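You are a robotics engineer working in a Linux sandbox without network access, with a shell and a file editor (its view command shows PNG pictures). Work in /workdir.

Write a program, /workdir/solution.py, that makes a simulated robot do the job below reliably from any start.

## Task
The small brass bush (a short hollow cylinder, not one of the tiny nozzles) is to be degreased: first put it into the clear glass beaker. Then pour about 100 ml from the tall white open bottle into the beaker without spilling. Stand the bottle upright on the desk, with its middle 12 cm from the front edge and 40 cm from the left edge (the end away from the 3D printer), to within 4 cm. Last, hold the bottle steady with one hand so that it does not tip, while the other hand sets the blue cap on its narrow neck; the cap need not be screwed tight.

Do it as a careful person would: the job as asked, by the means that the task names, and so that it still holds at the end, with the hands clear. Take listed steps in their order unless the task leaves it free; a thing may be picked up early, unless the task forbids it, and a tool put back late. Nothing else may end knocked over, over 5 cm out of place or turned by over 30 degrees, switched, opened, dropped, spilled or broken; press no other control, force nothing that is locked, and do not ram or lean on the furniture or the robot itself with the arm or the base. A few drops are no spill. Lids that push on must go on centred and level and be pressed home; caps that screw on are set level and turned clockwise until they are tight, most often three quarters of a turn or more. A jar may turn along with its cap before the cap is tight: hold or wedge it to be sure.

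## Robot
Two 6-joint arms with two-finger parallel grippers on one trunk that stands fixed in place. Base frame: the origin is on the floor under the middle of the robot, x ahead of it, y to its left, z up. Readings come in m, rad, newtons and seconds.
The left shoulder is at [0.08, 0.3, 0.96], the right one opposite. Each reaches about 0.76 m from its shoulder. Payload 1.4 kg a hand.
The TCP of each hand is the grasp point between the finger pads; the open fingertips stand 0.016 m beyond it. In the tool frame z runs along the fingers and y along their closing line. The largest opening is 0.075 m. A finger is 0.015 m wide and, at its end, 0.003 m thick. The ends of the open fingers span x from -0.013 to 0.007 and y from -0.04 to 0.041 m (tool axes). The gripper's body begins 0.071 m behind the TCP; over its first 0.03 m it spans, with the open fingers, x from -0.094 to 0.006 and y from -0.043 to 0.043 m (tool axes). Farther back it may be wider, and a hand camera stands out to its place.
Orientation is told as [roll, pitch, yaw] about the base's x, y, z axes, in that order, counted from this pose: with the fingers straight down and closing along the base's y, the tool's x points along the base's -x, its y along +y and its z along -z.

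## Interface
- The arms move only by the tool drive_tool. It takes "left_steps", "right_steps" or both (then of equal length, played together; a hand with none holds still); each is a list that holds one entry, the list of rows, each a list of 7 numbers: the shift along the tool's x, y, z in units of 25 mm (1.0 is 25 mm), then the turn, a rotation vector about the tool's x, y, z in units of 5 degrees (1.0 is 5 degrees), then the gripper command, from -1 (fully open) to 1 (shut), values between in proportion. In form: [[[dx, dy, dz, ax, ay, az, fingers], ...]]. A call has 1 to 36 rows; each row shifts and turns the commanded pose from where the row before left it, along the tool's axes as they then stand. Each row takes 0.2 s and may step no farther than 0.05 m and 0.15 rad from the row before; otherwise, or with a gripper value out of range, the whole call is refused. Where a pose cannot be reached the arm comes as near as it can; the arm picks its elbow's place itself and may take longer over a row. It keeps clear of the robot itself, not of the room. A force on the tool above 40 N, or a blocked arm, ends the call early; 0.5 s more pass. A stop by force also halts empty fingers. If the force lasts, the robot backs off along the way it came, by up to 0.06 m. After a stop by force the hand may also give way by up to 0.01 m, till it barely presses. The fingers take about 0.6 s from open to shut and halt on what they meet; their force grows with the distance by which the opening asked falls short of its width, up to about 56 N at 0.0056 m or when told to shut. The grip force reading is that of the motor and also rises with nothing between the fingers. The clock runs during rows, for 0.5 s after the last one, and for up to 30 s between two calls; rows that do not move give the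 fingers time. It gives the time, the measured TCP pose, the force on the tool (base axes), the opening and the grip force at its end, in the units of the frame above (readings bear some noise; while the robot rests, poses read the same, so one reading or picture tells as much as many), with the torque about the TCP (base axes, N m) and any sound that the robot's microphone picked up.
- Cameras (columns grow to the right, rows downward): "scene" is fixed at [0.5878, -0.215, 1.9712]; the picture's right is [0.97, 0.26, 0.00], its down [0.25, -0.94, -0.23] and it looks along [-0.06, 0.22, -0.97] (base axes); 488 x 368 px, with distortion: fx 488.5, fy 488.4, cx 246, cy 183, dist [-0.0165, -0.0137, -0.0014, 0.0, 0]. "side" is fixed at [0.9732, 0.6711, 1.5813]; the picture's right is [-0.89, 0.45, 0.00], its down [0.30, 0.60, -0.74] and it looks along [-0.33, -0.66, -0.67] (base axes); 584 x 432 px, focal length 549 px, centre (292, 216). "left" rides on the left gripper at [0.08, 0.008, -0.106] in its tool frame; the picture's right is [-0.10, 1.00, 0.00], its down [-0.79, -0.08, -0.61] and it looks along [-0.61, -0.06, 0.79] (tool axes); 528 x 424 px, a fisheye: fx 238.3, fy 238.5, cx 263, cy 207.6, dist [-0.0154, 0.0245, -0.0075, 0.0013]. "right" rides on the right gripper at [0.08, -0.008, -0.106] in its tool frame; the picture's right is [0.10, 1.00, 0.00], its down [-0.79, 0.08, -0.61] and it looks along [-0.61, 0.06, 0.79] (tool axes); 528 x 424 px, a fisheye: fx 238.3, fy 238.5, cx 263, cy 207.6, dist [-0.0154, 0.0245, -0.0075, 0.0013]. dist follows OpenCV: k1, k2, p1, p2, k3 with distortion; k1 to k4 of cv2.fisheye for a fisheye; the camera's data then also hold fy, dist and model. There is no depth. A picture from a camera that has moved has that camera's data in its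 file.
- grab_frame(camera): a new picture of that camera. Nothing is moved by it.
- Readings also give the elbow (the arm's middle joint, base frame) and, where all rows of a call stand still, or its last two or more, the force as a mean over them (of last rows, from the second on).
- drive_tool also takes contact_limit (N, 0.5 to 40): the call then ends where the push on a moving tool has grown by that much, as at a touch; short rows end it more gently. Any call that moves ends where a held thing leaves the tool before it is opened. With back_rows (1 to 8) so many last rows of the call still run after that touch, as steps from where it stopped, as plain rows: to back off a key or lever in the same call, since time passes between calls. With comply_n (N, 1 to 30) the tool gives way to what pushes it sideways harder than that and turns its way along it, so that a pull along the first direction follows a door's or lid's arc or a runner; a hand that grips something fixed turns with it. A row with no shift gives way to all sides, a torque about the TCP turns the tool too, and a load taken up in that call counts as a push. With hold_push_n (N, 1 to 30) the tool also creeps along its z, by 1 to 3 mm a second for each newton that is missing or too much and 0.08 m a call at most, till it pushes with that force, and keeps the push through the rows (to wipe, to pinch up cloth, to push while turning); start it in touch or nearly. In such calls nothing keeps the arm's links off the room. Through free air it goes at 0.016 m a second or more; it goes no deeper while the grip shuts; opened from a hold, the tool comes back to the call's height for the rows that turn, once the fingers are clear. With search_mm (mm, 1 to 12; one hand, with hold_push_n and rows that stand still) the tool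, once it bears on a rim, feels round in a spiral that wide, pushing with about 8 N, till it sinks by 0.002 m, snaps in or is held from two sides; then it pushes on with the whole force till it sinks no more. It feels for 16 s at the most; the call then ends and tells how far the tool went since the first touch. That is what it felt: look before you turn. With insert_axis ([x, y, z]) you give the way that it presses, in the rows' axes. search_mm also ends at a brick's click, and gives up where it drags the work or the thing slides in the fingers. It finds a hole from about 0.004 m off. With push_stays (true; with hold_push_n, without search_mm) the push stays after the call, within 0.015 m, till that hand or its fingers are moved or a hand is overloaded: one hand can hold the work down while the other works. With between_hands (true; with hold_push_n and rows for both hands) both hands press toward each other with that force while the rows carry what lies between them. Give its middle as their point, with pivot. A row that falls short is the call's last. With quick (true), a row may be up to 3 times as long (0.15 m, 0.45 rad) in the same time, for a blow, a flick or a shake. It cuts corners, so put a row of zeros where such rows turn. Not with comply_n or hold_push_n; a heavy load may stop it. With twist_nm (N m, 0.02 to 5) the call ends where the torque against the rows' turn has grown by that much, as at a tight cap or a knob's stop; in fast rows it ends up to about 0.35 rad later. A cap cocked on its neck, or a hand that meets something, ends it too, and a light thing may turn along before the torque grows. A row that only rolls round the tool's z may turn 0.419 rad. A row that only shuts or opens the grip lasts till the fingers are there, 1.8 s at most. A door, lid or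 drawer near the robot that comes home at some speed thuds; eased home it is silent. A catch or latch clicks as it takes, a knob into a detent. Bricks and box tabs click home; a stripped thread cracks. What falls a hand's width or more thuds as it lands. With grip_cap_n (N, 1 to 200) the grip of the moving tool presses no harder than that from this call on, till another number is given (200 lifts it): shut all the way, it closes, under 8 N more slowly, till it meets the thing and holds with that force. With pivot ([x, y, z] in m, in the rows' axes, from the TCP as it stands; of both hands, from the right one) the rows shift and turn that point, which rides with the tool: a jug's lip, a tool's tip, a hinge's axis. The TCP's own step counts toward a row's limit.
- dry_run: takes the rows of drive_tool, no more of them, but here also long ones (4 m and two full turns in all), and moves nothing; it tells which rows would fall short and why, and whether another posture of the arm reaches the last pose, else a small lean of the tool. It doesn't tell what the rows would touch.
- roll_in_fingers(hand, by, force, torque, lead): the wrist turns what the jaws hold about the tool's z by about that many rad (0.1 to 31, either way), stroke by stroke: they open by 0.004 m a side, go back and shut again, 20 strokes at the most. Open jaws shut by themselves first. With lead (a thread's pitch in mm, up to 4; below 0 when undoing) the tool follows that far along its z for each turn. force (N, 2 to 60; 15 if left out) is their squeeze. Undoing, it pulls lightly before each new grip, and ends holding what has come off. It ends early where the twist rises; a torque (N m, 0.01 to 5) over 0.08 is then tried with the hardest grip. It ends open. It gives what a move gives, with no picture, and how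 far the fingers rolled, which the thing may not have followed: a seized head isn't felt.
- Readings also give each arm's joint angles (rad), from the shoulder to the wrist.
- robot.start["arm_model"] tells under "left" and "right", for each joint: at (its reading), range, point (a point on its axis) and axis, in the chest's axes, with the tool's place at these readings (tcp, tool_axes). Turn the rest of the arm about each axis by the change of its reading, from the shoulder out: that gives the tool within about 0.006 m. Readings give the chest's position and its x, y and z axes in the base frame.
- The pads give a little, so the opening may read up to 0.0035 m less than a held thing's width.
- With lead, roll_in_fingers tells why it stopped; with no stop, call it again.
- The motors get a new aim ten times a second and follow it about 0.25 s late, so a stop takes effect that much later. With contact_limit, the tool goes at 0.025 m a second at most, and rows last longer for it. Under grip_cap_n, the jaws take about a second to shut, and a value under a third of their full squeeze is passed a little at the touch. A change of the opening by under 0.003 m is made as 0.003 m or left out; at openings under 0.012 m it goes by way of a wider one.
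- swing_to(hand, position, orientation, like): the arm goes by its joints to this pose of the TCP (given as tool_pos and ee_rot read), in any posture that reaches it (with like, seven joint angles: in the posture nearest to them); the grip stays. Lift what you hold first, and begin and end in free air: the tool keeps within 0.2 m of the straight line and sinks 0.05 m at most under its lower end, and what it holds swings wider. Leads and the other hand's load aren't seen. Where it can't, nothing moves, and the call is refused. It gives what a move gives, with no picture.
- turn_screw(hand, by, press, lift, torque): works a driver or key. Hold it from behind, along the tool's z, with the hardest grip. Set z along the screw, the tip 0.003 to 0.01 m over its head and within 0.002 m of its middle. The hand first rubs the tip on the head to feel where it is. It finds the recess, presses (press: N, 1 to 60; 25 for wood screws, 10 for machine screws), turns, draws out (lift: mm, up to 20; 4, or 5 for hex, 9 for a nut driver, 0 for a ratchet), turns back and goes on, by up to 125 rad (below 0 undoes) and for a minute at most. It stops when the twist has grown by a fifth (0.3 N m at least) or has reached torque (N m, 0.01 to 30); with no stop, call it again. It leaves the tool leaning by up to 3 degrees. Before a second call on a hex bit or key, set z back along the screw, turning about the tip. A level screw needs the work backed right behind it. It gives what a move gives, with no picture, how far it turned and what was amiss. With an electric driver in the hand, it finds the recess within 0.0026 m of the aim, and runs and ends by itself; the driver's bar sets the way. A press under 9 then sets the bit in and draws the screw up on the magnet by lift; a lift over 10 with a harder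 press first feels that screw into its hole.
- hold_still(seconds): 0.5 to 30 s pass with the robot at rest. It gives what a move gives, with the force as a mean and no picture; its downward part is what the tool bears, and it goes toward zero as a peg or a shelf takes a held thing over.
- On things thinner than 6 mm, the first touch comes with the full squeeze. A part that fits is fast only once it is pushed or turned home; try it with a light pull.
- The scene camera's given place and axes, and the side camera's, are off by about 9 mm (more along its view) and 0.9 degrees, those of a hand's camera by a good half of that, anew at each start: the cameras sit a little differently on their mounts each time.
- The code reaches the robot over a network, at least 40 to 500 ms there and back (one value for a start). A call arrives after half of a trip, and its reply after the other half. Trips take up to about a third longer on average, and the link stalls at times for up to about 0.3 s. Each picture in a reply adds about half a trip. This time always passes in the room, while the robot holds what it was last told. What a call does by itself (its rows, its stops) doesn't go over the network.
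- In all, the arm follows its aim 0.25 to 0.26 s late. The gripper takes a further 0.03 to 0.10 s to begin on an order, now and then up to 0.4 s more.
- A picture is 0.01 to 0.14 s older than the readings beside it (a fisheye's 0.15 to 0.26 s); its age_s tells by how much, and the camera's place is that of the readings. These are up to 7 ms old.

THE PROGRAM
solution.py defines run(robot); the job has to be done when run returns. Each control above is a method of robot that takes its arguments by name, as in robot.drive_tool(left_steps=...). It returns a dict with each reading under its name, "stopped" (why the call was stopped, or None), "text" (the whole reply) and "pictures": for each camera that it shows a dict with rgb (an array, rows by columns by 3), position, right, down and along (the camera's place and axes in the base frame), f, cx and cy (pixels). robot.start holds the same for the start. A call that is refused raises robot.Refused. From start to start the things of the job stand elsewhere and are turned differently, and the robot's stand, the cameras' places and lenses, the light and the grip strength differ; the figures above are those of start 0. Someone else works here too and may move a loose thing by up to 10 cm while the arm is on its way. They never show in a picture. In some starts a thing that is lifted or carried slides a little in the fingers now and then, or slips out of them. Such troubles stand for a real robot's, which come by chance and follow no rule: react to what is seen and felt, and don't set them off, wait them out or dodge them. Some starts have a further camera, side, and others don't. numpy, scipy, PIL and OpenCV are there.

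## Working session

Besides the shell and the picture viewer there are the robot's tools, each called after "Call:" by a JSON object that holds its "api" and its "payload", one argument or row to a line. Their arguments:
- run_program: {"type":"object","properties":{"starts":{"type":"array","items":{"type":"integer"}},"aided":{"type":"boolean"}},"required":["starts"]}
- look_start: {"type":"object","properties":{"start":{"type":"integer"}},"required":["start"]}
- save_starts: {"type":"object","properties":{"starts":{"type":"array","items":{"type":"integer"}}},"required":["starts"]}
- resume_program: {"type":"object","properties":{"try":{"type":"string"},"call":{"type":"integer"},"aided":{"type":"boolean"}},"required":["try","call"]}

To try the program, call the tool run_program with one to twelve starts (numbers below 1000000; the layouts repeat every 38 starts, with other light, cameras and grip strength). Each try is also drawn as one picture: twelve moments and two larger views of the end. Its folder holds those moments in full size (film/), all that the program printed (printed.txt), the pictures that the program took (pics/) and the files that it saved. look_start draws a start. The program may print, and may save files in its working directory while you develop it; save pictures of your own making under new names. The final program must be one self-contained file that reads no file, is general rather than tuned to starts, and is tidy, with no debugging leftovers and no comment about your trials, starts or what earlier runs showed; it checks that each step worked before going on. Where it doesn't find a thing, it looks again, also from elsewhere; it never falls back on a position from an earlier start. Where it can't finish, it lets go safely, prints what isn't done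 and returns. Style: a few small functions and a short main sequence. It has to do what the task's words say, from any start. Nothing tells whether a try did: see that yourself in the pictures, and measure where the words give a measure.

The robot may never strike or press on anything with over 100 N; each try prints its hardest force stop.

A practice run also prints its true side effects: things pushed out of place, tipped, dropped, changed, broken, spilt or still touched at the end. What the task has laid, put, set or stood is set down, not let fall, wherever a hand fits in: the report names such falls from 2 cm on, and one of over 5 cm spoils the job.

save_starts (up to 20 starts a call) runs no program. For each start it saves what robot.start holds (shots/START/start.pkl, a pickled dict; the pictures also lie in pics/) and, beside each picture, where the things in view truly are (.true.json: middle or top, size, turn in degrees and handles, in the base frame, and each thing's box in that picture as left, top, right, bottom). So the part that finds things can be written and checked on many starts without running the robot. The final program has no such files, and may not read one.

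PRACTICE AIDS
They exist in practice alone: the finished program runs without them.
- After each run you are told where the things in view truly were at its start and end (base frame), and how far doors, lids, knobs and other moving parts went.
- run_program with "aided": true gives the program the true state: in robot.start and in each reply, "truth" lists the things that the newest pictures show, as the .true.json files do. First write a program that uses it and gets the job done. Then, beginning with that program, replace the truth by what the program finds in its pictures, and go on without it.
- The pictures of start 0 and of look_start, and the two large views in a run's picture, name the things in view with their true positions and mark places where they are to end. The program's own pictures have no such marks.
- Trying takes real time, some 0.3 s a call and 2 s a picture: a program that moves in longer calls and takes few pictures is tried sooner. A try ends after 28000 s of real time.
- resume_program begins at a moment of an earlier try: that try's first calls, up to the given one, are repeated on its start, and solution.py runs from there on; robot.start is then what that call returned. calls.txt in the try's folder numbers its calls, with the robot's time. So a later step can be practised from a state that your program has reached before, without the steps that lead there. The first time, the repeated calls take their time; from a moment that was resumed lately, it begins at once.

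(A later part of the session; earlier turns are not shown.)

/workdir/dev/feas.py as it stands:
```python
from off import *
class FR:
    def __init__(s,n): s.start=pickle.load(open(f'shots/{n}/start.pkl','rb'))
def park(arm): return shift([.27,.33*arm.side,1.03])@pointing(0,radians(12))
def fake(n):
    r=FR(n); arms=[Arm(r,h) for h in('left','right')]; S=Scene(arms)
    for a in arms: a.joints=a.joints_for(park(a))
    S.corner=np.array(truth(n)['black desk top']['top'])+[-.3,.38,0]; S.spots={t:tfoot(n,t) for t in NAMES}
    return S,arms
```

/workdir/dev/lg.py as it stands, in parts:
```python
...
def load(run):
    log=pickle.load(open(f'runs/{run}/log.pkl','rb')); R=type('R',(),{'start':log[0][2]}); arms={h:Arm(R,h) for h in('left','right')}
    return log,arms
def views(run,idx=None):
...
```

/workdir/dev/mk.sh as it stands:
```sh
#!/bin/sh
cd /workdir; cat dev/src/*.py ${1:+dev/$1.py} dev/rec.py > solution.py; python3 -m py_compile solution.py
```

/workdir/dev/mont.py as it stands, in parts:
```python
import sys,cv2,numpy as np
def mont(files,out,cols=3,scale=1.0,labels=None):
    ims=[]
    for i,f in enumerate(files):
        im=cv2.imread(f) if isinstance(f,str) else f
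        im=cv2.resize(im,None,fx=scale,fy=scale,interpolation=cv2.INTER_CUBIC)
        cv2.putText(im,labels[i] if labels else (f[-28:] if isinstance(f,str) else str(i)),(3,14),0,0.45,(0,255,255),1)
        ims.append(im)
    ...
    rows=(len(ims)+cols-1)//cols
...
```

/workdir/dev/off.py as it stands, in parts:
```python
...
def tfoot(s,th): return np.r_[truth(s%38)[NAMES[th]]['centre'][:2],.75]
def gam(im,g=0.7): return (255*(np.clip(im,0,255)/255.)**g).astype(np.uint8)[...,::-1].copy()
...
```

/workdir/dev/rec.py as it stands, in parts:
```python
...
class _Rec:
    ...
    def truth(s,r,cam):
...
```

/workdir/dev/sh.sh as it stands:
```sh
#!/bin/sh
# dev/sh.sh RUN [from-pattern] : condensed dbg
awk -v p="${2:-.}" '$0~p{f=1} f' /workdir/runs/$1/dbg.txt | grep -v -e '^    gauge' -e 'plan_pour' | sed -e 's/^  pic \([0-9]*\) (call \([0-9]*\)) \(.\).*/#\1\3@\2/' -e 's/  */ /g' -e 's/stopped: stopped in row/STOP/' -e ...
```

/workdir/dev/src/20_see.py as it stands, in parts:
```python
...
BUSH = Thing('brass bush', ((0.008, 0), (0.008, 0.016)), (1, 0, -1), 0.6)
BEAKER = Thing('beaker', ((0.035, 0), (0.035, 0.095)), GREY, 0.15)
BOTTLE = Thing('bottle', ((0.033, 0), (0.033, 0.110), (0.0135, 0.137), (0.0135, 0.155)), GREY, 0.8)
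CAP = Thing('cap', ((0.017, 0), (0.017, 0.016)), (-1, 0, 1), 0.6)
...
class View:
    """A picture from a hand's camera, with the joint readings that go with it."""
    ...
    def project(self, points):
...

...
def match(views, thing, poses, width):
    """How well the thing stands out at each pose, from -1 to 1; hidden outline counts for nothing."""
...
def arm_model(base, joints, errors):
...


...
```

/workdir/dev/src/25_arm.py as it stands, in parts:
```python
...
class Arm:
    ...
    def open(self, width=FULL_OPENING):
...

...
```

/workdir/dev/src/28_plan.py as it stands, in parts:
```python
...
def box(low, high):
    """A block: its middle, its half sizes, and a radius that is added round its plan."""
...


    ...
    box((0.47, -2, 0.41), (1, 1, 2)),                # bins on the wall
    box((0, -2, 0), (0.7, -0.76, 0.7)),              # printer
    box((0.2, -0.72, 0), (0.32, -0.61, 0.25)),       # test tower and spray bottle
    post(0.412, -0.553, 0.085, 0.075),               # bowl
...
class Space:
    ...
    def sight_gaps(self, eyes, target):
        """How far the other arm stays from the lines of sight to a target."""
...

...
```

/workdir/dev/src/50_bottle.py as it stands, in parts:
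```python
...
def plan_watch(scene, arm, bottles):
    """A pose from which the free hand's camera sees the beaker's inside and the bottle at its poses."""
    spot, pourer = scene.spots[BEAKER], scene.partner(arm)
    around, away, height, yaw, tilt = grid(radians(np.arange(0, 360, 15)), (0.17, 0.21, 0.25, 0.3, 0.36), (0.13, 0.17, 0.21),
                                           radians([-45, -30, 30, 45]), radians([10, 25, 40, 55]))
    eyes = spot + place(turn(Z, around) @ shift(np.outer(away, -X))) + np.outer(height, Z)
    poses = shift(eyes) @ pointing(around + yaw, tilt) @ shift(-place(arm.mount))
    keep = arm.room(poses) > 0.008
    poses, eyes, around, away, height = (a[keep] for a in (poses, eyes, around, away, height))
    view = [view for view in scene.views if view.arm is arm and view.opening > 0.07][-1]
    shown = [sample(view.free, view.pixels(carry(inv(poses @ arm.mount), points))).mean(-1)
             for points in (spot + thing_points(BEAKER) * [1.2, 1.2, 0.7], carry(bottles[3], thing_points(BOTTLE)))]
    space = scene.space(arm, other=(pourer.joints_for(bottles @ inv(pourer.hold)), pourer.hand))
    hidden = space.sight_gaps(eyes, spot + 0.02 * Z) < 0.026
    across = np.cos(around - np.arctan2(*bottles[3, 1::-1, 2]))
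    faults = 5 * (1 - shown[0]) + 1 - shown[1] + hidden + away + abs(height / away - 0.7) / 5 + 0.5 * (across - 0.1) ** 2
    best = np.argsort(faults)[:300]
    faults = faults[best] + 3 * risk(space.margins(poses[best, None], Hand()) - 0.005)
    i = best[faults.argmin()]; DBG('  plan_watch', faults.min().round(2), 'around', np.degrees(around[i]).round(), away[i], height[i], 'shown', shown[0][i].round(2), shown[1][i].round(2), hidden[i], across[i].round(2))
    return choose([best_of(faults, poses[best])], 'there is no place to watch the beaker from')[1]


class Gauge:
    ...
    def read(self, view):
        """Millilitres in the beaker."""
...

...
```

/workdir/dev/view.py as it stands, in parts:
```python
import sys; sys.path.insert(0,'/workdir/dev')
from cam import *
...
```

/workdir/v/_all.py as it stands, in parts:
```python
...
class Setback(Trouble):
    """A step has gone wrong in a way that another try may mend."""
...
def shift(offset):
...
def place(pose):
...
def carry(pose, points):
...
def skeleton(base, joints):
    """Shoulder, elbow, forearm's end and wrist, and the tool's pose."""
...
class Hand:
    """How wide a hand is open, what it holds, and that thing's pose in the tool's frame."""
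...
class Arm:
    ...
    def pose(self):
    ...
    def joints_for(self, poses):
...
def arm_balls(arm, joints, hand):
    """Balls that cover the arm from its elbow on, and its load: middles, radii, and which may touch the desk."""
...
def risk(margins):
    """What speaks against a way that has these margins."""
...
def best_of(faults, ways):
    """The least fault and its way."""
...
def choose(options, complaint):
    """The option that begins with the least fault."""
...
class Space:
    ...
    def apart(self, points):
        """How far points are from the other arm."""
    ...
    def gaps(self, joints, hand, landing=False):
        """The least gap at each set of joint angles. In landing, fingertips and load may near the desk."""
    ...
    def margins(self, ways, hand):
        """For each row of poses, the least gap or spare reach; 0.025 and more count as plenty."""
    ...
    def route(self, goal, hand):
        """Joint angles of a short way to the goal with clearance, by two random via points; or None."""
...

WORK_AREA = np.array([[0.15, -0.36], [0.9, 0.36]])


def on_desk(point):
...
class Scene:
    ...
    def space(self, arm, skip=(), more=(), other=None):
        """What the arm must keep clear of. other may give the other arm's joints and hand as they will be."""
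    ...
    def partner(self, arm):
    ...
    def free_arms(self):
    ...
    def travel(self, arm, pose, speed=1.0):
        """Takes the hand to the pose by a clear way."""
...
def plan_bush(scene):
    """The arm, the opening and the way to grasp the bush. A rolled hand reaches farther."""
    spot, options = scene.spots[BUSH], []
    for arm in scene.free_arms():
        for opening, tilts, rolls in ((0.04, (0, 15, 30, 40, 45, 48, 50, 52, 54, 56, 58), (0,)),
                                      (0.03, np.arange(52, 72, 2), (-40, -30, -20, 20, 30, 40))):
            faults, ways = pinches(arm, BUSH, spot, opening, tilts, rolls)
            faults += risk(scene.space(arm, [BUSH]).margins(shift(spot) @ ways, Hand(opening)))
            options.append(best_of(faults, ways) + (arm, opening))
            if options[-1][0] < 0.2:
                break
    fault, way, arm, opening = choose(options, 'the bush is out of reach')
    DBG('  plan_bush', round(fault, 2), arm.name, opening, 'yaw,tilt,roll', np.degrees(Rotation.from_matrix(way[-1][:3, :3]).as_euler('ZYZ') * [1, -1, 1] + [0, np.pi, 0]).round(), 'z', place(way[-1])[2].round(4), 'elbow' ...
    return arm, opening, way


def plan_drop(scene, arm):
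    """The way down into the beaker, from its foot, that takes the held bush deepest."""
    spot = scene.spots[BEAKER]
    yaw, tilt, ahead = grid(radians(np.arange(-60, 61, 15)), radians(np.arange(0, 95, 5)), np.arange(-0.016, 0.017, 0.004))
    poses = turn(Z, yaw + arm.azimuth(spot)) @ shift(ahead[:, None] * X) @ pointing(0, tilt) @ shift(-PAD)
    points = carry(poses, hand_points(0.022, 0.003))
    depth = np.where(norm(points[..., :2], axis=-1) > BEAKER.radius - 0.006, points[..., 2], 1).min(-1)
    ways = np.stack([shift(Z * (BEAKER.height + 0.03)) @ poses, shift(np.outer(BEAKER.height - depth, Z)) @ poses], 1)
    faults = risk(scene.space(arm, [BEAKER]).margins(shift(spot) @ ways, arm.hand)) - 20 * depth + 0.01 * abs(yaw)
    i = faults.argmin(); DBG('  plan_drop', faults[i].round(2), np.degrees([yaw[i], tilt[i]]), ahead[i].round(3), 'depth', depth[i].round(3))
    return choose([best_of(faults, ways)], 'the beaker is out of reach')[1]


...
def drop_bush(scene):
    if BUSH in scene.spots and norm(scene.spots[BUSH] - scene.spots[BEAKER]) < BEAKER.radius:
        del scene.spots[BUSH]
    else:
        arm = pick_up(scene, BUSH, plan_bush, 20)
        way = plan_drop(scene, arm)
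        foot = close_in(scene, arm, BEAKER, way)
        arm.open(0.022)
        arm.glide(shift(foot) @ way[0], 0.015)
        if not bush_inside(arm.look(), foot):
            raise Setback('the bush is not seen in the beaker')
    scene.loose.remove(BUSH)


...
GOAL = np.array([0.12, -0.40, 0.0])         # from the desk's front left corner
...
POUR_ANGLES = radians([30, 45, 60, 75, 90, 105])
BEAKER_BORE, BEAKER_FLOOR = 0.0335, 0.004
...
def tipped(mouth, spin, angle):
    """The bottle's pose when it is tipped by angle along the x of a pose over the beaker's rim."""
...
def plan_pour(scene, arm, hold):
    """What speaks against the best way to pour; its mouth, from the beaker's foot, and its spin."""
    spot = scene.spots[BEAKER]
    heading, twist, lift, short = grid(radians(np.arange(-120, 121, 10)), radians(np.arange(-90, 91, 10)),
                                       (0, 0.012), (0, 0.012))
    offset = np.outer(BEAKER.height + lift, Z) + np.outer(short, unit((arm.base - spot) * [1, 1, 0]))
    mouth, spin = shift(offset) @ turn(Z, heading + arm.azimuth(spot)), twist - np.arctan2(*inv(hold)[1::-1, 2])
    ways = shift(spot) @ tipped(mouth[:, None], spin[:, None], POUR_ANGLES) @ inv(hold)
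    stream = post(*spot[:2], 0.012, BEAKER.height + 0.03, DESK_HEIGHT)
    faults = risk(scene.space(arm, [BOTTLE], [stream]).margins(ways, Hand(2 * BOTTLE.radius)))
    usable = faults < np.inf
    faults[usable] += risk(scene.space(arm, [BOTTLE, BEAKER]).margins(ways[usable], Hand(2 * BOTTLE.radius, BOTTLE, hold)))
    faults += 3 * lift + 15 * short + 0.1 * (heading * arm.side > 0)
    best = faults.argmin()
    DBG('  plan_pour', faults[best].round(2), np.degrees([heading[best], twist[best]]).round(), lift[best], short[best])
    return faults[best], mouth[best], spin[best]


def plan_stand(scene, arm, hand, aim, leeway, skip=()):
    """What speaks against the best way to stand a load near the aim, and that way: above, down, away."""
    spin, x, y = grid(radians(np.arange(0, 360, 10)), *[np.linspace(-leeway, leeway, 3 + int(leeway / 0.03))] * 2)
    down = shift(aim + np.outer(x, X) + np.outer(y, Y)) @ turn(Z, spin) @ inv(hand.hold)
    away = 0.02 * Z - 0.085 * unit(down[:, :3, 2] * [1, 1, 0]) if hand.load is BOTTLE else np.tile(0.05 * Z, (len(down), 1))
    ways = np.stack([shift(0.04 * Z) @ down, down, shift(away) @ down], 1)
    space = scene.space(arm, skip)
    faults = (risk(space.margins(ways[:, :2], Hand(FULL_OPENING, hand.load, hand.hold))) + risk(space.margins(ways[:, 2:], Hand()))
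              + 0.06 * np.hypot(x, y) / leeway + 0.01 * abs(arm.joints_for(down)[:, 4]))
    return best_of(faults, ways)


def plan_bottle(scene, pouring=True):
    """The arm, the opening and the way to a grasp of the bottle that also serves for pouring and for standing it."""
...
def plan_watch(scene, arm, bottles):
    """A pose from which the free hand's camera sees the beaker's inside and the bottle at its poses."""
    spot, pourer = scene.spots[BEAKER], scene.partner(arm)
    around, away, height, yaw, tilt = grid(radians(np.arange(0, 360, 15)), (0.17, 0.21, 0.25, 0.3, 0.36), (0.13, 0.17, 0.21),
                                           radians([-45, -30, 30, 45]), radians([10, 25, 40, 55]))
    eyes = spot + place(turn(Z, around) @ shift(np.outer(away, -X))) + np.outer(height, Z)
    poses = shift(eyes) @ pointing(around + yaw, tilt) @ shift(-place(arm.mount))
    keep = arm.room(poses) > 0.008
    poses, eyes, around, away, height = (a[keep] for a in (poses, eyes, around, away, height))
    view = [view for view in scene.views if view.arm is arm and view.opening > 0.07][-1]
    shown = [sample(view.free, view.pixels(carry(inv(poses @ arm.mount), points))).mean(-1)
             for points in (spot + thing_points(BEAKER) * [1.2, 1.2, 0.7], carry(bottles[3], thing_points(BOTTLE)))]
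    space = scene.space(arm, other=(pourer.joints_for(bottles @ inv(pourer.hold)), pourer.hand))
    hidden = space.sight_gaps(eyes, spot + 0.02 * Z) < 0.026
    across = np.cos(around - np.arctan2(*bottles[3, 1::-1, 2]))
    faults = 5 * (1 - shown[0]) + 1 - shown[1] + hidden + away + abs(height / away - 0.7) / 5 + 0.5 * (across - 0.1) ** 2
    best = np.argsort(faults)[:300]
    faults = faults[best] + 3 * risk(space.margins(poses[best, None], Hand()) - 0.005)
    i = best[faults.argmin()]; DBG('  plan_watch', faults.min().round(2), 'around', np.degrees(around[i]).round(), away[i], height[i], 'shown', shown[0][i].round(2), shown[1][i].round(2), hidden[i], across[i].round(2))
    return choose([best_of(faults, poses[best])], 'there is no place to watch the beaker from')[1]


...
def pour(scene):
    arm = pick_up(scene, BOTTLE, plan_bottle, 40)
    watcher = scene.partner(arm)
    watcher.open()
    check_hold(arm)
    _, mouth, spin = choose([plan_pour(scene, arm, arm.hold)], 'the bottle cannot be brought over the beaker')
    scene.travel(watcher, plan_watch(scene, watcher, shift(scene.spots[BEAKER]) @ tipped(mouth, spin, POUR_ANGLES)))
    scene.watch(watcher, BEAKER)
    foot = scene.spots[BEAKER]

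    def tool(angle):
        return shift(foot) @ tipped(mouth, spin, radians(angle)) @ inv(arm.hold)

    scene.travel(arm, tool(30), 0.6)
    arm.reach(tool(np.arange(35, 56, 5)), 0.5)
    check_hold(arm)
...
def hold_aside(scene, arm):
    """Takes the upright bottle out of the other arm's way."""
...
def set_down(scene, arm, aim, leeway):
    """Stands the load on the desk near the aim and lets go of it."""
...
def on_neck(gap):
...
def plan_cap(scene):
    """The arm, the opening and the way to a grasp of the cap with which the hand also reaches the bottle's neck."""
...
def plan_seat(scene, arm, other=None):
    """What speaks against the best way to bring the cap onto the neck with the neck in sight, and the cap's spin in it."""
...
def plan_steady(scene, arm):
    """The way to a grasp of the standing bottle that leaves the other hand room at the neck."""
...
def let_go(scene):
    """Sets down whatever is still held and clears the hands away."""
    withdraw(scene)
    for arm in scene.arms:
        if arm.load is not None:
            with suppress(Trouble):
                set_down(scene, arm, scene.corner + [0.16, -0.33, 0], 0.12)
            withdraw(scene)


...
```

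```bash
cd /workdir && sh dev/sh.sh mock_start1 | sed -n 18,30p; cat > dev/t16.py <<'EOF'
# offline feasibility of the whole plan chain: python3 dev/t16.py WRIST_ERR_DEG layouts...
from feas import *
import off, builtins
def seterr(a,deg):
    e=np.zeros(18); e[3]=radians(deg)
    e[15:]=place(skeleton(a.base,a.home)[1]-arm_model(a.base,a.home,e)[1]); a.errors=e; a.joints=a.joints_for(park(a))
def go(S,a,pose,tag,out):
    r=S.space(a).route(pose,a.hand)
    if r is None: out.append('NOROUTE:'+tag)
    a.joints=a.joints_for(pose)
def el(a,p): return int(np.degrees(a.joints_for(p)[2]))
def chain(n,deg,move=None):
    S,arms=fake(n); out=[]; F=[]
    import lg
    for a in arms: seterr(a,deg); S.views.append(View(a,a.robot.start['pictures'][a.name],.075))
    if move: move(S)
    _c=off.choose
    def ch(o,c):
        b=_c(o,c); F.append(b[0]); return b
    off.choose=ch
    try:
        a,op,way=plan_bush(S); w=shift(S.spots[BUSH])@way; ang=np.degrees(Rotation.from_matrix(way[-1][:3,:3]).as_euler('ZYZ')*[1,-1,1]+[0,np.pi,0]).round().astype(int)
        out.append('bush %.2f %s t%d r%d e%d/%d'%(F[-1],a.name[0],ang[1],ang[2],el(a,w[1]),el(a,w[2]))); a.opening=op; go(S,a,w[0],'bush',out)
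        a.load,a.hold,a.opening=BUSH,inv(shift(-.003*Z)@way[-1]),.015; del S.spots[BUSH]
        w=shift(S.spots[BEAKER])@plan_drop(S,a); out.append('drop %.2f e%d'%(F[-1],el(a,w[1]))); go(S,a,w[0],'drop',out); a.load=None; a.opening=.022; go(S,a,park(a),'park1',out); a.opening=.075
        a,op,way=plan_bottle(S); w=shift(S.spots[BOTTLE])@way; out.append('bottle %.2f %s'%(F[-1],a.name[0])); go(S,a,w[0],'bottle',out)
        a.load,a.hold,a.opening=BOTTLE,inv(way[-1]),.065; a.joints=a.joints_for(shift(.04*Z)@w[-1]); del S.spots[BOTTLE]; b=S.partner(a)
        f,m,sp=plan_pour(S,a,a.hold); B=shift(S.spots[BEAKER])@tipped(m,sp,POUR_ANGLES); out.append('pour %.2f e%d'%(f,min(el(a,p@inv(a.hold)) for p in B)))
        p=plan_watch(S,b,B); out.append('watch %.2f'%F[-1]); go(S,b,p,'watch',out); go(S,a,B[0]@inv(a.hold),'pour',out)
        a.joints=a.joints_for(shift(S.spots[BEAKER]+.02*Z)@tipped(m,sp,0.)@inv(a.hold)); go(S,b,park(b),'park2',out)
        S.travel=lambda arm,pose,speed=1:go(S,arm,pose,'aside',out); hold_aside(S,a)
        b,op,way=plan_cap(S); w=shift(S.spots[CAP])@way; out.append('cap %.2f t%d'%(F[-1],np.degrees(np.arccos(-way[-1][2,2])).round())); b.opening=op; go(S,b,w[0],'cap',out)
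        b.load,b.hold,b.opening=CAP,inv(shift(-.003*Z)@way[-1]),.033; del S.spots[CAP]; go(S,b,park(b),'park3',out)
        f,w=plan_stand(S,a,a.hand,S.corner+GOAL,.012); out.append('stand %.2f'%f); go(S,a,w[0],'stand',out); S.spots[BOTTLE]=on_desk(place(w[1]@a.hold)); a.load=None; a.opening=.075
        a.joints=a.joints_for(w[2]); go(S,a,park(a),'park4',out)
        w=shift(S.spots[BOTTLE])@plan_steady(S,a); go(S,a,w[0],'steady',out); a.joints=a.joints_for(w[-1]); a.opening=.065; f0=F[-1]
        f,spin=plan_seat(S,b); p=shift(S.spots[BOTTLE])@on_neck([.03,-.009])@spin@inv(b.hold); hd=lambda p:np.degrees(np.arctan2(p[1,2],p[0,2]))
        out.append('steady %.2f seat %.2f sep %d gap %d e%d/%d'%(f0,f,hd(w[-1])-hd(p[1]),1e3*S.space(b,[BOTTLE]).gaps(b.joints_for(p),b.hand).min(),el(a,w[-1]),el(b,p[1]))); go(S,b,p[0],'seat',out)
    except Trouble as t: out.append('TROUBLE '+str(t))
    off.choose=_c
    return '%d %+d '%(n,deg)+' | '.join(out)
if __name__=='__main__':
    for n in sys.argv[2:] or range(38): print(chain(int(n),int(sys.argv[1])),flush=True)
EOF
(timeout 570 python3 dev/t16.py 0 $(seq 0 2 37) > v/f0a.txt 2>&1 & timeout 570 python3 dev/t16.py 0 $(seq 1 2 37) > v/f0b.txt 2>&1; wait); sort -n v/f0a.txt v/f0b.txt
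```

```text
 plan_bottle right 75 0.1
#20r@91  find bottle 0.33 0.51 [-0.103 -0.025 0]
 watch bottle 0.33 0.91 None
 find cap 0.0 0.15 [0.066 -0.126 0]
SETBACK the bottle is not where it was
#21l@96 #22l@99 #23l@102  seek bottle left 0.7239191173388071 [0.3745 -0.1305 0.75]
 plan_bottle right 75 0.1
#24r@107  find cap 0.0 0.16 [0.07 -0.122 0]
 find bottle 0.35 0.51 [-0.103 -0.026 0]
 watch bottle 0.35 0.9 [-0.1 1.2 -3.3]
#25r@110  glance bottle 0.42 0.91 [0 0.1 -0] elbow 152.0
 at [0 -0 -0]
#26r@115  glance bottle 0.4 0.86 [-0.2 -1 1] elbow 156.0
0 +0 bush 0.35 l t56 r-20 e52/37 | drop -0.36 e72 | bottle 0.10 r | pour 0.08 e49 | watch 0.70 | cap 0.11 t52 | stand 0.01 | steady 0.51 seat 0.30 sep 143 gap 12 e89/49
1 +0 bush 0.01 l t40 r0 e54/55 | drop -0.30 e65 | bottle 0.11 r | pour 0.07 e48 | watch 0.63 | cap 0.01 t42 | stand 0.02 | steady 0.44 seat 0.22 sep 165 gap 13 e126/50
2 +0 bush 0.11 l t52 r0 e53/38 | drop -0.36 e79 | bottle 0.12 r | pour 0.01 e65 | watch 0.59 | cap 0.07 t48 | stand 0.05 | steady 0.37 seat 0.14 sep 176 gap 15 e158/60
3 +0 bush 0.05 l t48 r0 e51/43 | drop -0.32 e60 | bottle 0.13 r | pour 0.10 e58 | watch 0.64 | cap 0.02 t48 | stand 0.01 | steady 0.45 seat 0.23 sep 159 gap 13 e102/53
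4 +0 bush 0.04 l t45 r0 e52/46 | drop -0.36 e63 | bottle 0.12 r | pour 0.10 e59 | watch 0.64 | cap 0.02 t48 | stand 0.02 | steady 0.42 seat 0.20 sep 164 gap 14 e102/47
5 +0 bush 0.57 r t56 r0 e34/34 | drop -0.19 e59 | bottle 0.10 r | pour 0.08 e51 | watch 0.61 | cap 0.02 t48 | stand 0.01 | steady 0.45 seat 0.23 sep 160 gap 13 e102/52
6 +0 bush 0.07 l t50 r0 e49/41 | drop -0.09 e49 | bottle 0.16 r | pour 0.09 e55 | watch 0.61 | cap 0.11 t52 | stand 0.04 | steady 0.49 seat 0.29 sep 143 gap 12 e89/49
7 +0 bush 0.02 l t48 r0 e55/55 | drop -0.32 e62 | bottle 0.11 r | pour 0.02 e61 | watch 0.75 | cap 0.01 t35 | stand 0.05 | steady 0.48 seat 0.27 sep 182 gap 9 e147/46
8 +0 bush 0.10 r t52 r0 e52/44 | drop -0.36 e77 | bottle 0.05 r | pour 0.01 e61 | watch 0.75 | cap 0.03 t48 | stand 0.02 | steady 0.50 seat 0.31 sep 146 gap 11 e138/49
9 +0 bush 0.20 l t54 r0 e44/44 | drop -0.30 e66 | bottle 0.12 r | pour 0.10 e62 | watch 0.60 | cap 0.10 t52 | stand 0.01 | steady 0.50 seat 0.31 sep 143 gap 12 e89/50
10 +0 bush 0.18 r t52 r20 e49/41 | drop -0.11 e58 | bottle 0.13 r | pour 0.10 e49 | watch 0.59 | cap 0.02 t48 | stand 0.01 | steady 0.45 seat 0.24 sep 159 gap 13 e102/53
11 +0 bush 0.01 l t40 r0 e64/64 | drop -0.30 e64 | bottle 0.20 l | pour 0.06 e61 | watch 0.67 | cap 0.01 t42 | stand 0.02 | steady 0.15 seat 0.08 sep -180 gap 18 e124/141
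12 +0 bush 0.02 l t45 r0 e52/53 | drop -0.15 e59 | bottle 0.20 r | pour 0.08 e48 | watch 0.62 | cap 0.01 t42 | stand 0.04 | steady 0.49 seat 0.19 sep 156 gap 14 e109/53
13 +0 bush 0.53 l t60 r30 e49/39 | drop -0.36 e119 | bottle 0.18 r | pour 0.06 e52 | watch 0.43 | cap 0.01 t25 | stand 0.04 | steady 0.40 seat 0.19 sep 181 gap 7 e146/71
14 +0 bush 0.16 l t54 r0 e62/63 | drop -0.33 e52 | bottle 0.09 r | pour 0.06 e53 | watch 0.74 | cap 0.02 t48 | stand 0.02 | steady 0.51 seat 0.30 sep 145 gap 11 e138/50
15 +0 bush 0.18 l t54 r0 e52/36 | drop -0.36 e56 | bottle 0.12 r | pour 0.10 e53 | watch 0.64 | cap 0.02 t42 | stand 0.01 | steady 0.47 seat 0.18 sep 157 gap 14 e109/51
16 +0 bush 0.27 r t56 r0 e52/36 | drop 0.24 e40 | bottle 0.22 l | pour 0.10 e59 | watch 0.64 | NOROUTE:pour | cap 0.01 t35 | stand 0.01 | steady 0.14 seat 0.07 sep -179 gap 19 e103/73
17 +0 bush 0.29 l t56 r20 e52/36 | drop -0.36 e68 | bottle 0.06 l | pour 0.03 e50 | watch 0.61 | cap 0.01 t25 | stand 0.02 | steady 0.14 seat 0.08 sep -178 gap 12 e131/68
18 +0 bush 0.16 l t54 r0 e49/41 | drop -0.26 e59 | bottle 0.13 r | pour 0.10 e60 | watch 0.60 | cap 0.02 t48 | stand 0.02 | steady 0.50 seat 0.31 sep 146 gap 12 e138/48
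19 +0 bush 0.01 r t30 r0 e60/61 | drop -0.25 e54 | bottle 0.11 r | pour 0.08 e58 | watch 0.66 | cap 0.01 t42 | stand 0.02 | steady 0.43 seat 0.16 sep 163 gap 17 e127/53
20 +0 bush 0.02 r t40 r0 e54/55 | drop -0.32 e59 | bottle 0.09 r | pour 0.06 e52 | watch 0.71 | cap 0.13 t52 | stand 0.02 | steady 0.47 seat 0.28 sep 152 gap 13 e107/46
21 +0 bush 0.02 r t48 r0 e55/55 | drop -0.26 e56 | bottle 0.11 r | pour 0.08 e60 | watch 0.64 | cap 0.02 t48 | stand 0.02 | steady 0.47 seat 0.30 sep 145 gap 11 e138/50
22 +0 bush 0.06 l t30 r0 e49/50 | drop -0.36 e89 | bottle 0.10 r | pour 0.03 e52 | watch 0.65 | cap 0.01 t42 | stand 0.02 | steady 0.44 seat 0.16 sep 164 gap 17 e127/52
23 +0 bush 0.02 l t45 r0 e54/55 | drop 0.05 e48 | bottle 0.33 l | pour 0.17 e46 | watch 0.59 | cap 0.01 t35 | stand 0.03 | steady 0.27 seat 0.18 sep -151 gap 15 e65/54
24 +0 bush 0.02 l t48 r0 e57/57 | drop -0.26 e61 | bottle 0.09 r | pour 0.06 e65 | watch 0.64 | cap 0.02 t48 | stand 0.02 | steady 0.49 seat 0.30 sep 145 gap 11 e138/50
25 +0 bush 0.54 l t60 r30 e50/41 | drop -0.13 e49 | bottle 0.22 l | pour 0.10 e52 | watch 0.58 | cap 0.01 t42 | stand 0.01 | steady 0.25 seat 0.18 sep -159 gap 15 e78/48
26 +0 bush 0.05 l t50 r0 e51/43 | drop -0.36 e128 | bottle 0.07 r | pour 0.04 e63 | watch 0.37 | cap 0.03 t15 | stand 0.02 | steady 0.66 seat 0.46 sep 179 gap 0 e146/59
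27 +0 bush 0.03 l t48 r0 e48/48 | drop -0.36 e68 | bottle 0.11 r | pour 0.08 e61 | watch 0.67 | cap 0.01 t42 | stand 0.02 | steady 0.41 seat 0.17 sep 162 gap 17 e127/54
28 +0 bush 0.09 l t45 r0 e51/46 | drop -0.29 e54 | bottle 0.17 r | pour 0.15 e41 | watch 0.57 | cap 0.01 t42 | stand 0.01 | steady 0.45 seat 0.18 sep 156 gap 14 e109/52
29 +0 bush 0.03 l t45 r0 e58/59 | drop -0.31 e56 | bottle 0.11 r | pour 0.05 e44 | watch 0.62 | cap 0.01 t42 | stand 0.02 | steady 0.43 seat 0.16 sep 163 gap 17 e127/53
30 +0 bush 0.42 l t58 r20 e51/33 | drop 0.16 e48 | bottle 0.91 l | pour 0.75 e32 | watch 0.58 | cap 0.01 t42 | stand 0.03 | steady 0.14 seat 0.08 sep -179 gap 18 e93/54
31 +0 bush 0.02 l t48 r0 e53/53 | drop -0.36 e77 | bottle 0.05 r | pour 0.02 e48 | watch 0.69 | cap 0.09 t48 | stand 0.02 | steady 0.68 seat 0.42 sep 139 gap 8 e107/47
32 +0 bush 0.15 l t54 r0 e48/39 | drop -0.08 e48 | bottle 0.13 r | pour 0.10 e51 | watch 0.53 | cap 0.02 t48 | stand 0.01 | steady 0.41 seat 0.20 sep 164 gap 14 e102/47
33 +0 bush 0.14 l t54 r0 e48/40 | drop -0.19 e58 | bottle 0.14 r | pour 0.11 e45 | watch 0.62 | cap 0.02 t48 | stand 0.01 | steady 0.45 seat 0.24 sep 159 gap 13 e102/53
34 +0 bush 0.31 l t56 r20 e52/36 | drop -0.29 e55 | bottle 0.11 r | pour 0.08 e52 | watch 0.58 | cap 0.02 t42 | stand 0.02 | steady 0.45 seat 0.17 sep 162 gap 17 e127/54
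35 +0 bush 0.78 r t58 r30 e49/30 | drop -0.02 e46 | bottle 0.11 l | pour 0.08 e54 | watch 0.57 | NOROUTE:watch | NOROUTE:pour | cap 0.01 t25 | stand 0.02 | steady 0.14 seat 0.08 sep -178 gap 12 e131/68
36 +0 bush 0.01 l t30 r0 e58/59 | drop -0.31 e55 | bottle 0.16 l | pour 0.03 e49 | watch 0.70 | cap 0.01 t42 | stand 0.02 | steady 0.14 seat 0.08 sep -180 gap 18 e129/127
37 +0 bush 0.16 l t54 r0 e52/37 | drop -0.36 e90 | bottle 0.10 r | pour 0.03 e56 | watch 0.60 | cap 0.03 t42 | stand 0.02 | steady 0.33 seat 0.15 sep 182 gap 15 e119/49
```

```bash
cd /workdir && cat > dev/t17.py <<'EOF'
import t16
from t16 import *
def go(S,a,pose,tag,out):
    sp=S.space(a); r=sp.route(pose,a.hand)
    if r is None:
        ends=np.array([a.joints,a.joints_for(pose)]); w=np.linspace(*ends,20); b=S.partner(a)
        print(tag,a.name,'from',place(a.pose)*1e3,'to',place(pose)*1e3,'other',place(b.pose)*1e3,np.degrees(b.joints)); print(np.degrees(ends)); print(' gaps',sp.gaps(w,a.hand)*1e3)
        m,rad,_=arm_balls(a,w,a.hand); print(' other',(sp.apart(m)-rad).min(-1)*1e3); print(' spots',{t.name:(p*1e3).round() for t,p in S.spots.items()})
    a.joints=a.joints_for(pose)
t16.go=go
for n in sys.argv[2:]: chain(int(n),int(sys.argv[1]))
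EOF
python3 dev/t17.py 0 16 35
```

```text
pour left from [397.8 -154.6 875.0] to [697.4 240.9 875.8] other [512.0 -11.1 964.2] [ 40.3  28.1  86.4  18.0  32.0  25.9]
[[-49.9  37.7 114.5 -46.8  13.0   3.5]
 [ -1.5  51.6  71.3   3.2  24.8  44.0]]
 gaps [-15.3 -33.6 -42.6 -31.8 -25.2 -29.3 -37.1 -27.7 -38.2 -25.6  -8.4   3.6  20.3  -5.6 -26.2 -24.3 -31.9 -12.3   3.4  17.6]
 other [-15.3 -33.6 -42.6 -31.8 -25.2 -29.3 -37.1 -27.7 -38.2 -25.6  -8.4   3.6  20.3  34.5  50.6  71.1   inf   inf   inf   inf]
 spots {'beaker': array([691.0, 161.0, 750.0]), 'cap': array([553.0, -20.0, 750.0])}
watch right from [270.0 -330.0 1030.0] to [341.2 145.3 883.9] other [352.8  64.1 875.0] [-18.8  15.0 149.3 -46.4  56.5  23.9]
[[ -7.8 -13.2 103.8  77.5  -1.6  -7.7]
 [ 57.1  27.7 108.7 -11.3  -2.4  -1.7]]
 gaps [-38.5 -24.7 -12.9   0.4  18.3  38.3  60.3  51.2  38.7  38.2  53.4  75.5  69.8  41.4  12.7  -1.7  -1.7  -0.7  -1.5  -9.3]
 other [  inf   inf   inf   inf   inf   inf   inf   inf   inf   inf   inf   inf  69.8  41.4  12.7  -1.7  -1.7  -0.7  -1.5  -9.3]
 spots {'beaker': array([629.0, 120.0, 750.0]), 'cap': array([450.0,  80.0, 750.0])}
pour left from [352.8  64.1 875.0] to [628.2 199.7 875.6] other [341.2 145.3 883.9] [ 57.1  27.7 108.7 -11.3  -2.4  -1.7]
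[[-18.8  15.0 149.3 -46.4  56.5  23.9]
 [ -5.8  39.6  89.5   1.7  24.6  43.3]]
 gaps [ -9.3  -5.7 -10.0  -9.4  -4.0  -0.9  -0.2  -1.3   9.7  23.5  30.4  27.7  16.4   8.8   2.3   3.4   5.3  13.4  16.2  20.6]
 other [ -9.3  -5.7 -10.0  -9.4  -4.0  -0.9  -0.2  -1.3   9.7  23.5  37.2  49.2  61.4  71.7  82.4   inf   inf   inf   inf   inf]
 spots {'beaker': array([629.0, 120.0, 750.0]), 'cap': array([450.0,  80.0, 750.0])}
```

```bash
cd /workdir && python3 - <<'EOF'
import sys; sys.path.insert(0,'dev')
from feas import *
for n in (35,17,0):
    S,arms=fake(n); T=truth(n); print(n)
    for k,t in T.items():
        c=t.get('centre') or t.get('top')
        if c and (n==35 or 'print' in k): print('  ',k,'top' if 'top' in t else 'c',((np.array(c)-S.corner)*1e3).round().astype(int),t.get('size'),t.get('turn'))
EOF
python3 dev/mont.py v/a.png 2 1.3 shots/35/pics/*scene.png shots/35/pics/*side.png 2>&1 | tail -1; ls shots/35/pics
```

```text
35
   brass bush c [ 402 -362    8] [0.016, 0.016, 0.016] None
   lab beaker c [ 329 -280   47] [0.075, 0.071, 0.095] None
   alcohol bottle c [  52 -332   77] [0.066, 0.066, 0.155] None
   black desk top top [ 300 -380    0] [0.72, 0.56] None
   alcohol bottle cap c [ 150 -320    8] [0.033, 0.033, 0.016] None
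   spray button c [ 228 -690  108] None None
   pennant key tag c [158 -92   3] [0.045, 0.058, 0.005] None
   spray bottle c [ 228 -690   48] [0.031, 0.031, 0.096] None
   spray cap c [  56 -828   14] [0.019, 0.019, 0.029] None
   sticky note c [  62 -584    4] None None
   sticky note pad c [  61 -585    1] [0.076, 0.076, 0.003] None
   printed test tower c [ 286 -638  121] [0.04, 0.04, 0.242] None
   pencil c [ 227 -624    4] [0.127, 0.007, 0.008] None
   pennant key tag2 c [ 250 -113    3] [0.045, 0.058, 0.005] None
   head end stop c [ 255 -831  192] None None
   gantry end stop c [ 313 -774  136] None None
17
   printed test tower c [ 286 -638  121] [0.04, 0.04, 0.242] None
0
   printed test tower c [ 286 -638  121] [0.04, 0.04, 0.242] None
000_left.json
000_left.png
000_left.true.json
000_right.json
000_right.png
000_right.true.json
000_scene.json
000_scene.png
000_scene.true.json
000_side.json
000_side.png
000_side.true.json
```

View /workdir/v/a.png

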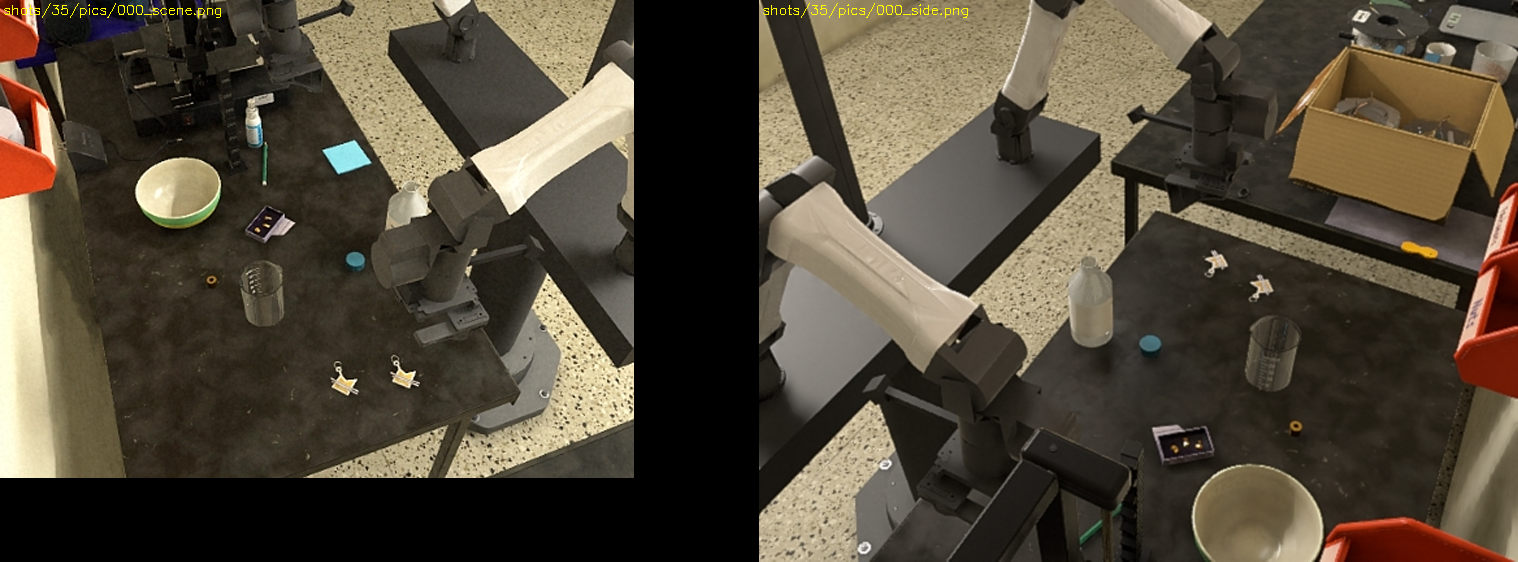

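```bash
cd /workdir && cat > dev/t18.py <<'EOF'
from lg import *
ims=[]
for run,idx in (('016_start26',(2,)),('016_start3',(2,)),('016_start26',(5,)),):
    log,_=load(run); st=[r for n,k,r in log if n=='grab_frame'][11]['state']; n=int(run.split('start')[1])%38
    corner=np.array(truth(n)['black desk top']['top'])+[-.3,.38,0]
    for v in views(run,idx):
        v.arm.errors=st['errors'][v.arm.name=='right']; off_=st['spots']['bottle']-tfoot(n,BOTTLE)
        im=gam(cv2.resize(v.rgb,None,fx=1.5,fy=1.5),.55)
        for x,col in ((0,(0,0,255)),(.1,(0,255,255)),(.2,(0,255,0))):
            P=corner+off_+np.linspace([x,-.76,0],[x,-.76,.6],60)
            for u in v.project(P): cv2.circle(im,(u*1.5).round().astype(int).tolist(),1,col)
        for z in (0,.2,.4):
            for u in v.project(corner+off_+np.linspace([0,-.76,z],[.6,-.76,z],60)): cv2.circle(im,(u*1.5).round().astype(int).tolist(),0,(255,0,255))
        ims.append(im[::-1,::-1][:400])
cv2.imwrite('v/a.png',np.hstack(ims[:2]))
EOF
python3 dev/t18.py
```

```text
(no output)
```

View /workdir/v/a.png

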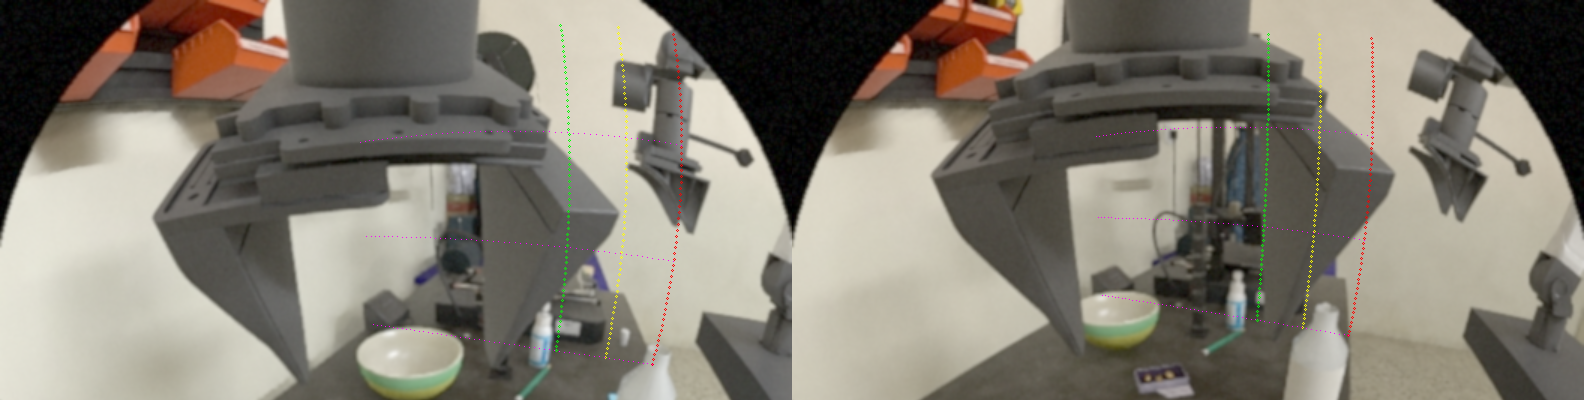

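```bash
cd /workdir && cat > dev/ed.py <<'EOF'
G,V,A,P,S,T,B,C,M=['/workdir/dev/src/'+f for f in ('10_geom.py','20_see.py','25_arm.py','28_plan.py','30_scene.py','40_steps.py','50_bottle.py','60_cap.py','70_main.py')]
def sub(path, old, new):
    s=open(path).read(); assert s.count(old)==1, (path, old[:60], s.count(old)); open(path,'w').write(s.replace(old,new))
def cut(path, a, b, new):
    s=open(path).read(); i=s.index(a); j=s.index(b,i) if b else len(s); open(path,'w').write(s[:i]+new+s[j:])
EOF
python3 - <<'EOF'
import sys; sys.path.insert(0,'/workdir/dev')
from ed import *
sub(P,"    box((0, -2, 0), (0.7, -0.76, 0.7)),              # printer\n","    box((0.16, -2, 0), (0.7, -0.75, 0.7)),           # printer\n    box((0.03, -2, 0), (0.2, -0.76, 0.15)),          # its base\n")
sub(B,'''    space = scene.space(arm, other=(pourer.joints_for(bottles @ inv(pourer.hold)), pourer.hand))
    hidden = space.sight_gaps(eyes, spot + 0.02 * Z) < 0.026
''','''    pouring = pourer.joints_for(bottles @ inv(pourer.hold))
    hidden = scene.space(arm, other=(pouring, pourer.hand)).sight_gaps(eyes, spot + 0.02 * Z) < 0.026
    space = scene.space(arm, other=(np.r_[np.linspace(pourer.joints, pouring[0], 8), pouring], pourer.hand))
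''')
sub(B,"    best = np.argsort(faults)[:300]\n","    best = np.argsort(faults)[:600]\n")
EOF
(timeout 570 python3 dev/t16.py -5 > v/f0a.txt 2>&1 & timeout 570 python3 dev/t16.py 5 > v/f0b.txt 2>&1; wait); cat > dev/t19.py <<'EOF'
import sys,re
lim=dict(bush=.6,drop=.3,bottle=.6,pour=.4,watch=.9,cap=.3,stand=.2,steady=.75)
for f in sys.argv[1:]:
    L=open(f).read().splitlines(); print(f,len(L))
    for l in L:
        m=re.match(r'(\d+ \S+) (.*)',l)
        if not m: print(l); continue
        bad=[p for p in m[2].split(' | ') if p.split()[0] not in lim or float(p.split()[1])>lim[p.split()[0]]]
        if bad: print(' ',m[1],' | '.join(bad))
EOF
python3 dev/t19.py v/f0a.txt v/f0b.txt
```

```text
v/f0a.txt 31
  0 -5 bush 0.82 l t60 r30 e49/29
  5 -5 bush 0.90 r t52 r30 e33/34
  10 -5 watch 1.04
  13 -5 bush 2.06 l t64 r40 e50/30
  16 -5 bush 1.47 r t58 r30 e47/25 | TROUBLE the beaker is out of reach
  17 -5 bush 1.04 l t60 r30 e47/25
  25 -5 bush 2.05 l t62 r30 e47/25
  30 -5 bush 1.93 l t62 r40 e49/29 | drop 0.33 e37 | TROUBLE the bottle cannot be handled where things stand
v/f0b.txt 30
  6 +5 watch 0.93
/workdir/dev/t16.py:43: UserWarning: Gimbal lock detected. Setting third angle to zero since it is not possible to uniquely determine all angles.
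  for n in sys.argv[2:] or range(38): print(chain(int(n),int(sys.argv[1])),flush=True)
<sys>:0: UserWarning: Gimbal lock detected. Setting third angle to zero since it is not possible to uniquely determine all angles.
  16 +5 watch 1.04
```

```bash
cd /workdir && python3 - <<'EOF'
import sys; sys.path.insert(0,'/workdir/dev')
from ed import *
sub(T,'''    for arm in scene.free_arms():
        for opening, tilts, rolls in''','''    for arm in scene.free_arms():
        later = min(plan_drop(scene, arm)[0], 3)
        for opening, tilts, rolls in''')
sub(T,'''            options.append(best_of(faults, ways) + (arm, opening))
            if options[-1][0] < 0.2:
                break
''','''            options.append(best_of(faults + later, ways) + (arm, opening))
            if (faults < 0.2).any():
                break
''')
sub(T,'''    """The way down into the beaker, from its foot, that takes the held bush deepest."""''','''    """What speaks against the way that takes the fingertips deepest into the beaker; and that way, from its foot."""''')
sub(T,"margins(shift(spot) @ ways, arm.hand)) - 20 * depth","margins(shift(spot) @ ways, Hand(0.022))) - 20 * depth")
sub(T,"    return choose([best_of(faults, ways)], 'the beaker is out of reach')[1]","    return best_of(faults, ways)")
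sub(T,'''        way = plan_drop(scene, arm)
''','''        fault, way = plan_drop(scene, arm)
        if fault == np.inf:
            set_down(scene, arm, scene.corner + DESK_MIDDLE, 0.12)
            raise Setback('the beaker is out of reach of the hand that holds the bush')
''')
sub(S,"WORK_AREA = np.array([[0.15, -0.36], [0.9, 0.36]])\n","WORK_AREA = np.array([[0.15, -0.36], [0.9, 0.36]])\nDESK_MIDDLE = np.array([0.17, -0.3, 0.0])           # from the desk's front left corner\n")
sub(M,"scene.corner + [0.16, -0.33, 0]","scene.corner + DESK_MIDDLE")
sub(B,"(0, 0.012), (0, 0.012))","(0, 0.012), (0, 0.011, 0.02))")
sub(B,"    faults += 3 * lift + 15 * short + 0.1 * (heading * arm.side > 0)\n","""    off_centre = norm(carry(tipped(mouth, spin, np.pi / 2), np.array([[0, 0, BOTTLE.height]]))[:, 0, :2], axis=-1)
    faults += risk(BEAKER_BORE - 0.007 - off_centre) + 3 * lift + 10 * short + 0.1 * (heading * arm.side > 0)
""")
s=open('/workdir/dev/t16.py').read()
s=s.replace("w=shift(S.spots[BEAKER])@plan_drop(S,a); out.append('drop %.2f e%d'%(F[-1],el(a,w[1])));","f,w=plan_drop(S,a); w=shift(S.spots[BEAKER])@w; out.append('drop %.2f e%d'%(f,el(a,w[1])));")
open('/workdir/dev/t16.py','w').write(s)
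EOF
(timeout 570 python3 dev/t16.py -5 16 30 31 32 33 34 35 36 37 23 > v/f0a.txt 2>&1 & timeout 570 python3 dev/t16.py 0 16 35 10 6 > v/f0b.txt 2>&1; sh dev/mk.sh; timeout 300 python3 dev/mock.py 30 move:beaker:3 slip:cap:8 | tail; wait); python3 dev/t19.py v/f0a.txt; cat v/f0b.txt
```

```text
  grip bottle [5.491 -7.1 81.98]
Poured about 95 ml.
  grip brass bush [-104.3 -4.48 -5.429]
  grip cap [-6.058 -3.763 -1.429]
  grip bottle [0.08378 -0.362 84.39]
  EVENT ['slip', 'cap', '8'] call 182
  [call 242 drive_tool stopped: slip]
Setback: the cap does not stay in the fingers.
Stopped: the cap is not found. Not done: set the cap on the bottle.
mock 30 calls 216 pics 72 cpu 78 | bush in True ml 92 goal off 4 seated True held [None, None]
v/f0a.txt 10
  16 -5 bush 4.47 r t58 r30 e47/25 | drop inf e13 | watch 1.36
  30 -5 bush 2.26 l t62 r40 e49/29 | drop 0.33 e37 | TROUBLE the bottle cannot be handled where things stand
  34 -5 bush 0.72 l t60 r30 e47/26
  35 -5 bush 1.31 l t60 r30 e40/26
  23 -5 bottle 0.63 l | pour 0.47 e39
16 +0 bush 0.50 r t56 r0 e52/36 | drop 0.24 e40 | bottle 0.28 l | pour 0.15 e59 | watch 1.13 | cap 0.01 t35 | stand 0.01 | steady 0.14 seat 0.07 sep -179 gap 19 e103/73
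35 +0 bush 0.56 l t56 r30 e44/33 | drop -0.26 e51 | bottle 0.16 l | pour 0.13 e54 | watch 0.60 | cap 0.01 t25 | stand 0.02 | steady 0.14 seat 0.08 sep -178 gap 12 e131/68
10 +0 bush 0.07 r t52 r20 e49/41 | drop -0.11 e58 | bottle 0.18 r | pour 0.15 e49 | watch 0.59 | cap 0.02 t48 | stand 0.01 | steady 0.45 seat 0.24 sep 159 gap 13 e102/53
6 +0 bush -0.02 l t50 r0 e49/41 | drop -0.09 e49 | bottle 0.21 r | pour 0.14 e55 | watch 0.61 | cap 0.11 t52 | stand 0.04 | steady 0.49 seat 0.29 sep 143 gap 12 e89/49
```

```bash
cd /workdir && python3 - <<'EOF'
import sys; sys.path.insert(0,'/workdir/dev')
from ed import *
sub(B,'''    """A pose from which the free hand's camera sees the beaker's inside and the bottle at its poses."""''','''    """What speaks against the best pose from which to see the beaker's inside and the bottle at its poses; and that pose."""''')
sub(B,"    return choose([best_of(faults, poses[best])], 'there is no place to watch the beaker from')[1]","    return best_of(faults, poses[best])")
sub(B,'''    scene.travel(watcher, plan_watch(scene, watcher, shift(scene.spots[BEAKER]) @ tipped(mouth, spin, POUR_ANGLES)))
''','''    bottles = shift(scene.spots[BEAKER]) @ tipped(mouth, spin, POUR_ANGLES)
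    lookout = plan_watch(scene, watcher, bottles)
    if lookout[0] > 0.85:
        hold_aside(scene, arm)
        lookout = plan_watch(scene, watcher, bottles)
    scene.travel(watcher, choose([lookout], 'there is no place to watch the beaker from')[1])
''')
s=open('/workdir/dev/t16.py').read()
s=s.replace("p=plan_watch(S,b,B); out.append('watch %.2f'%F[-1]);","""f,p=plan_watch(S,b,B); S.travel=lambda arm,pose,speed=1:go(S,arm,pose,'aside',out)
        if f>.85: hold_aside(S,a); f,p=plan_watch(S,b,B)
        out.append('watch %.2f'%f);""")
open('/workdir/dev/t16.py','w').write(s)
EOF
(timeout 570 python3 dev/t16.py 0 16 > v/f0b.txt 2>&1 &  sh dev/mk.sh; timeout 400 python3 dev/mock.py 16 slip:bush:6 | tail; wait); cat v/f0b.txt
```

```text
  grip brass bush [-10.26 -4.332 6.933]
Setback: the beaker is not where it was.
  EVENT ['slip', 'bush', '6'] call 58
  [call 76 drive_tool stopped: slip]
Stopped: the beaker is not found. Not done: put the bush into the beaker; pour 100 ml into the beaker; stand the bottle at its place; set the cap on the bottle.
mock 16 calls 98 pics 33 cpu 50 | bush in True ml 0 goal off 90 seated False held [None, None]
16 +0 bush 0.50 r t56 r0 e52/36 | drop 0.24 e40 | bottle 0.28 l | pour 0.15 e59 | watch 0.64 | cap 0.01 t35 | stand 0.01 | steady 0.14 seat 0.07 sep -179 gap 19 e103/73
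```

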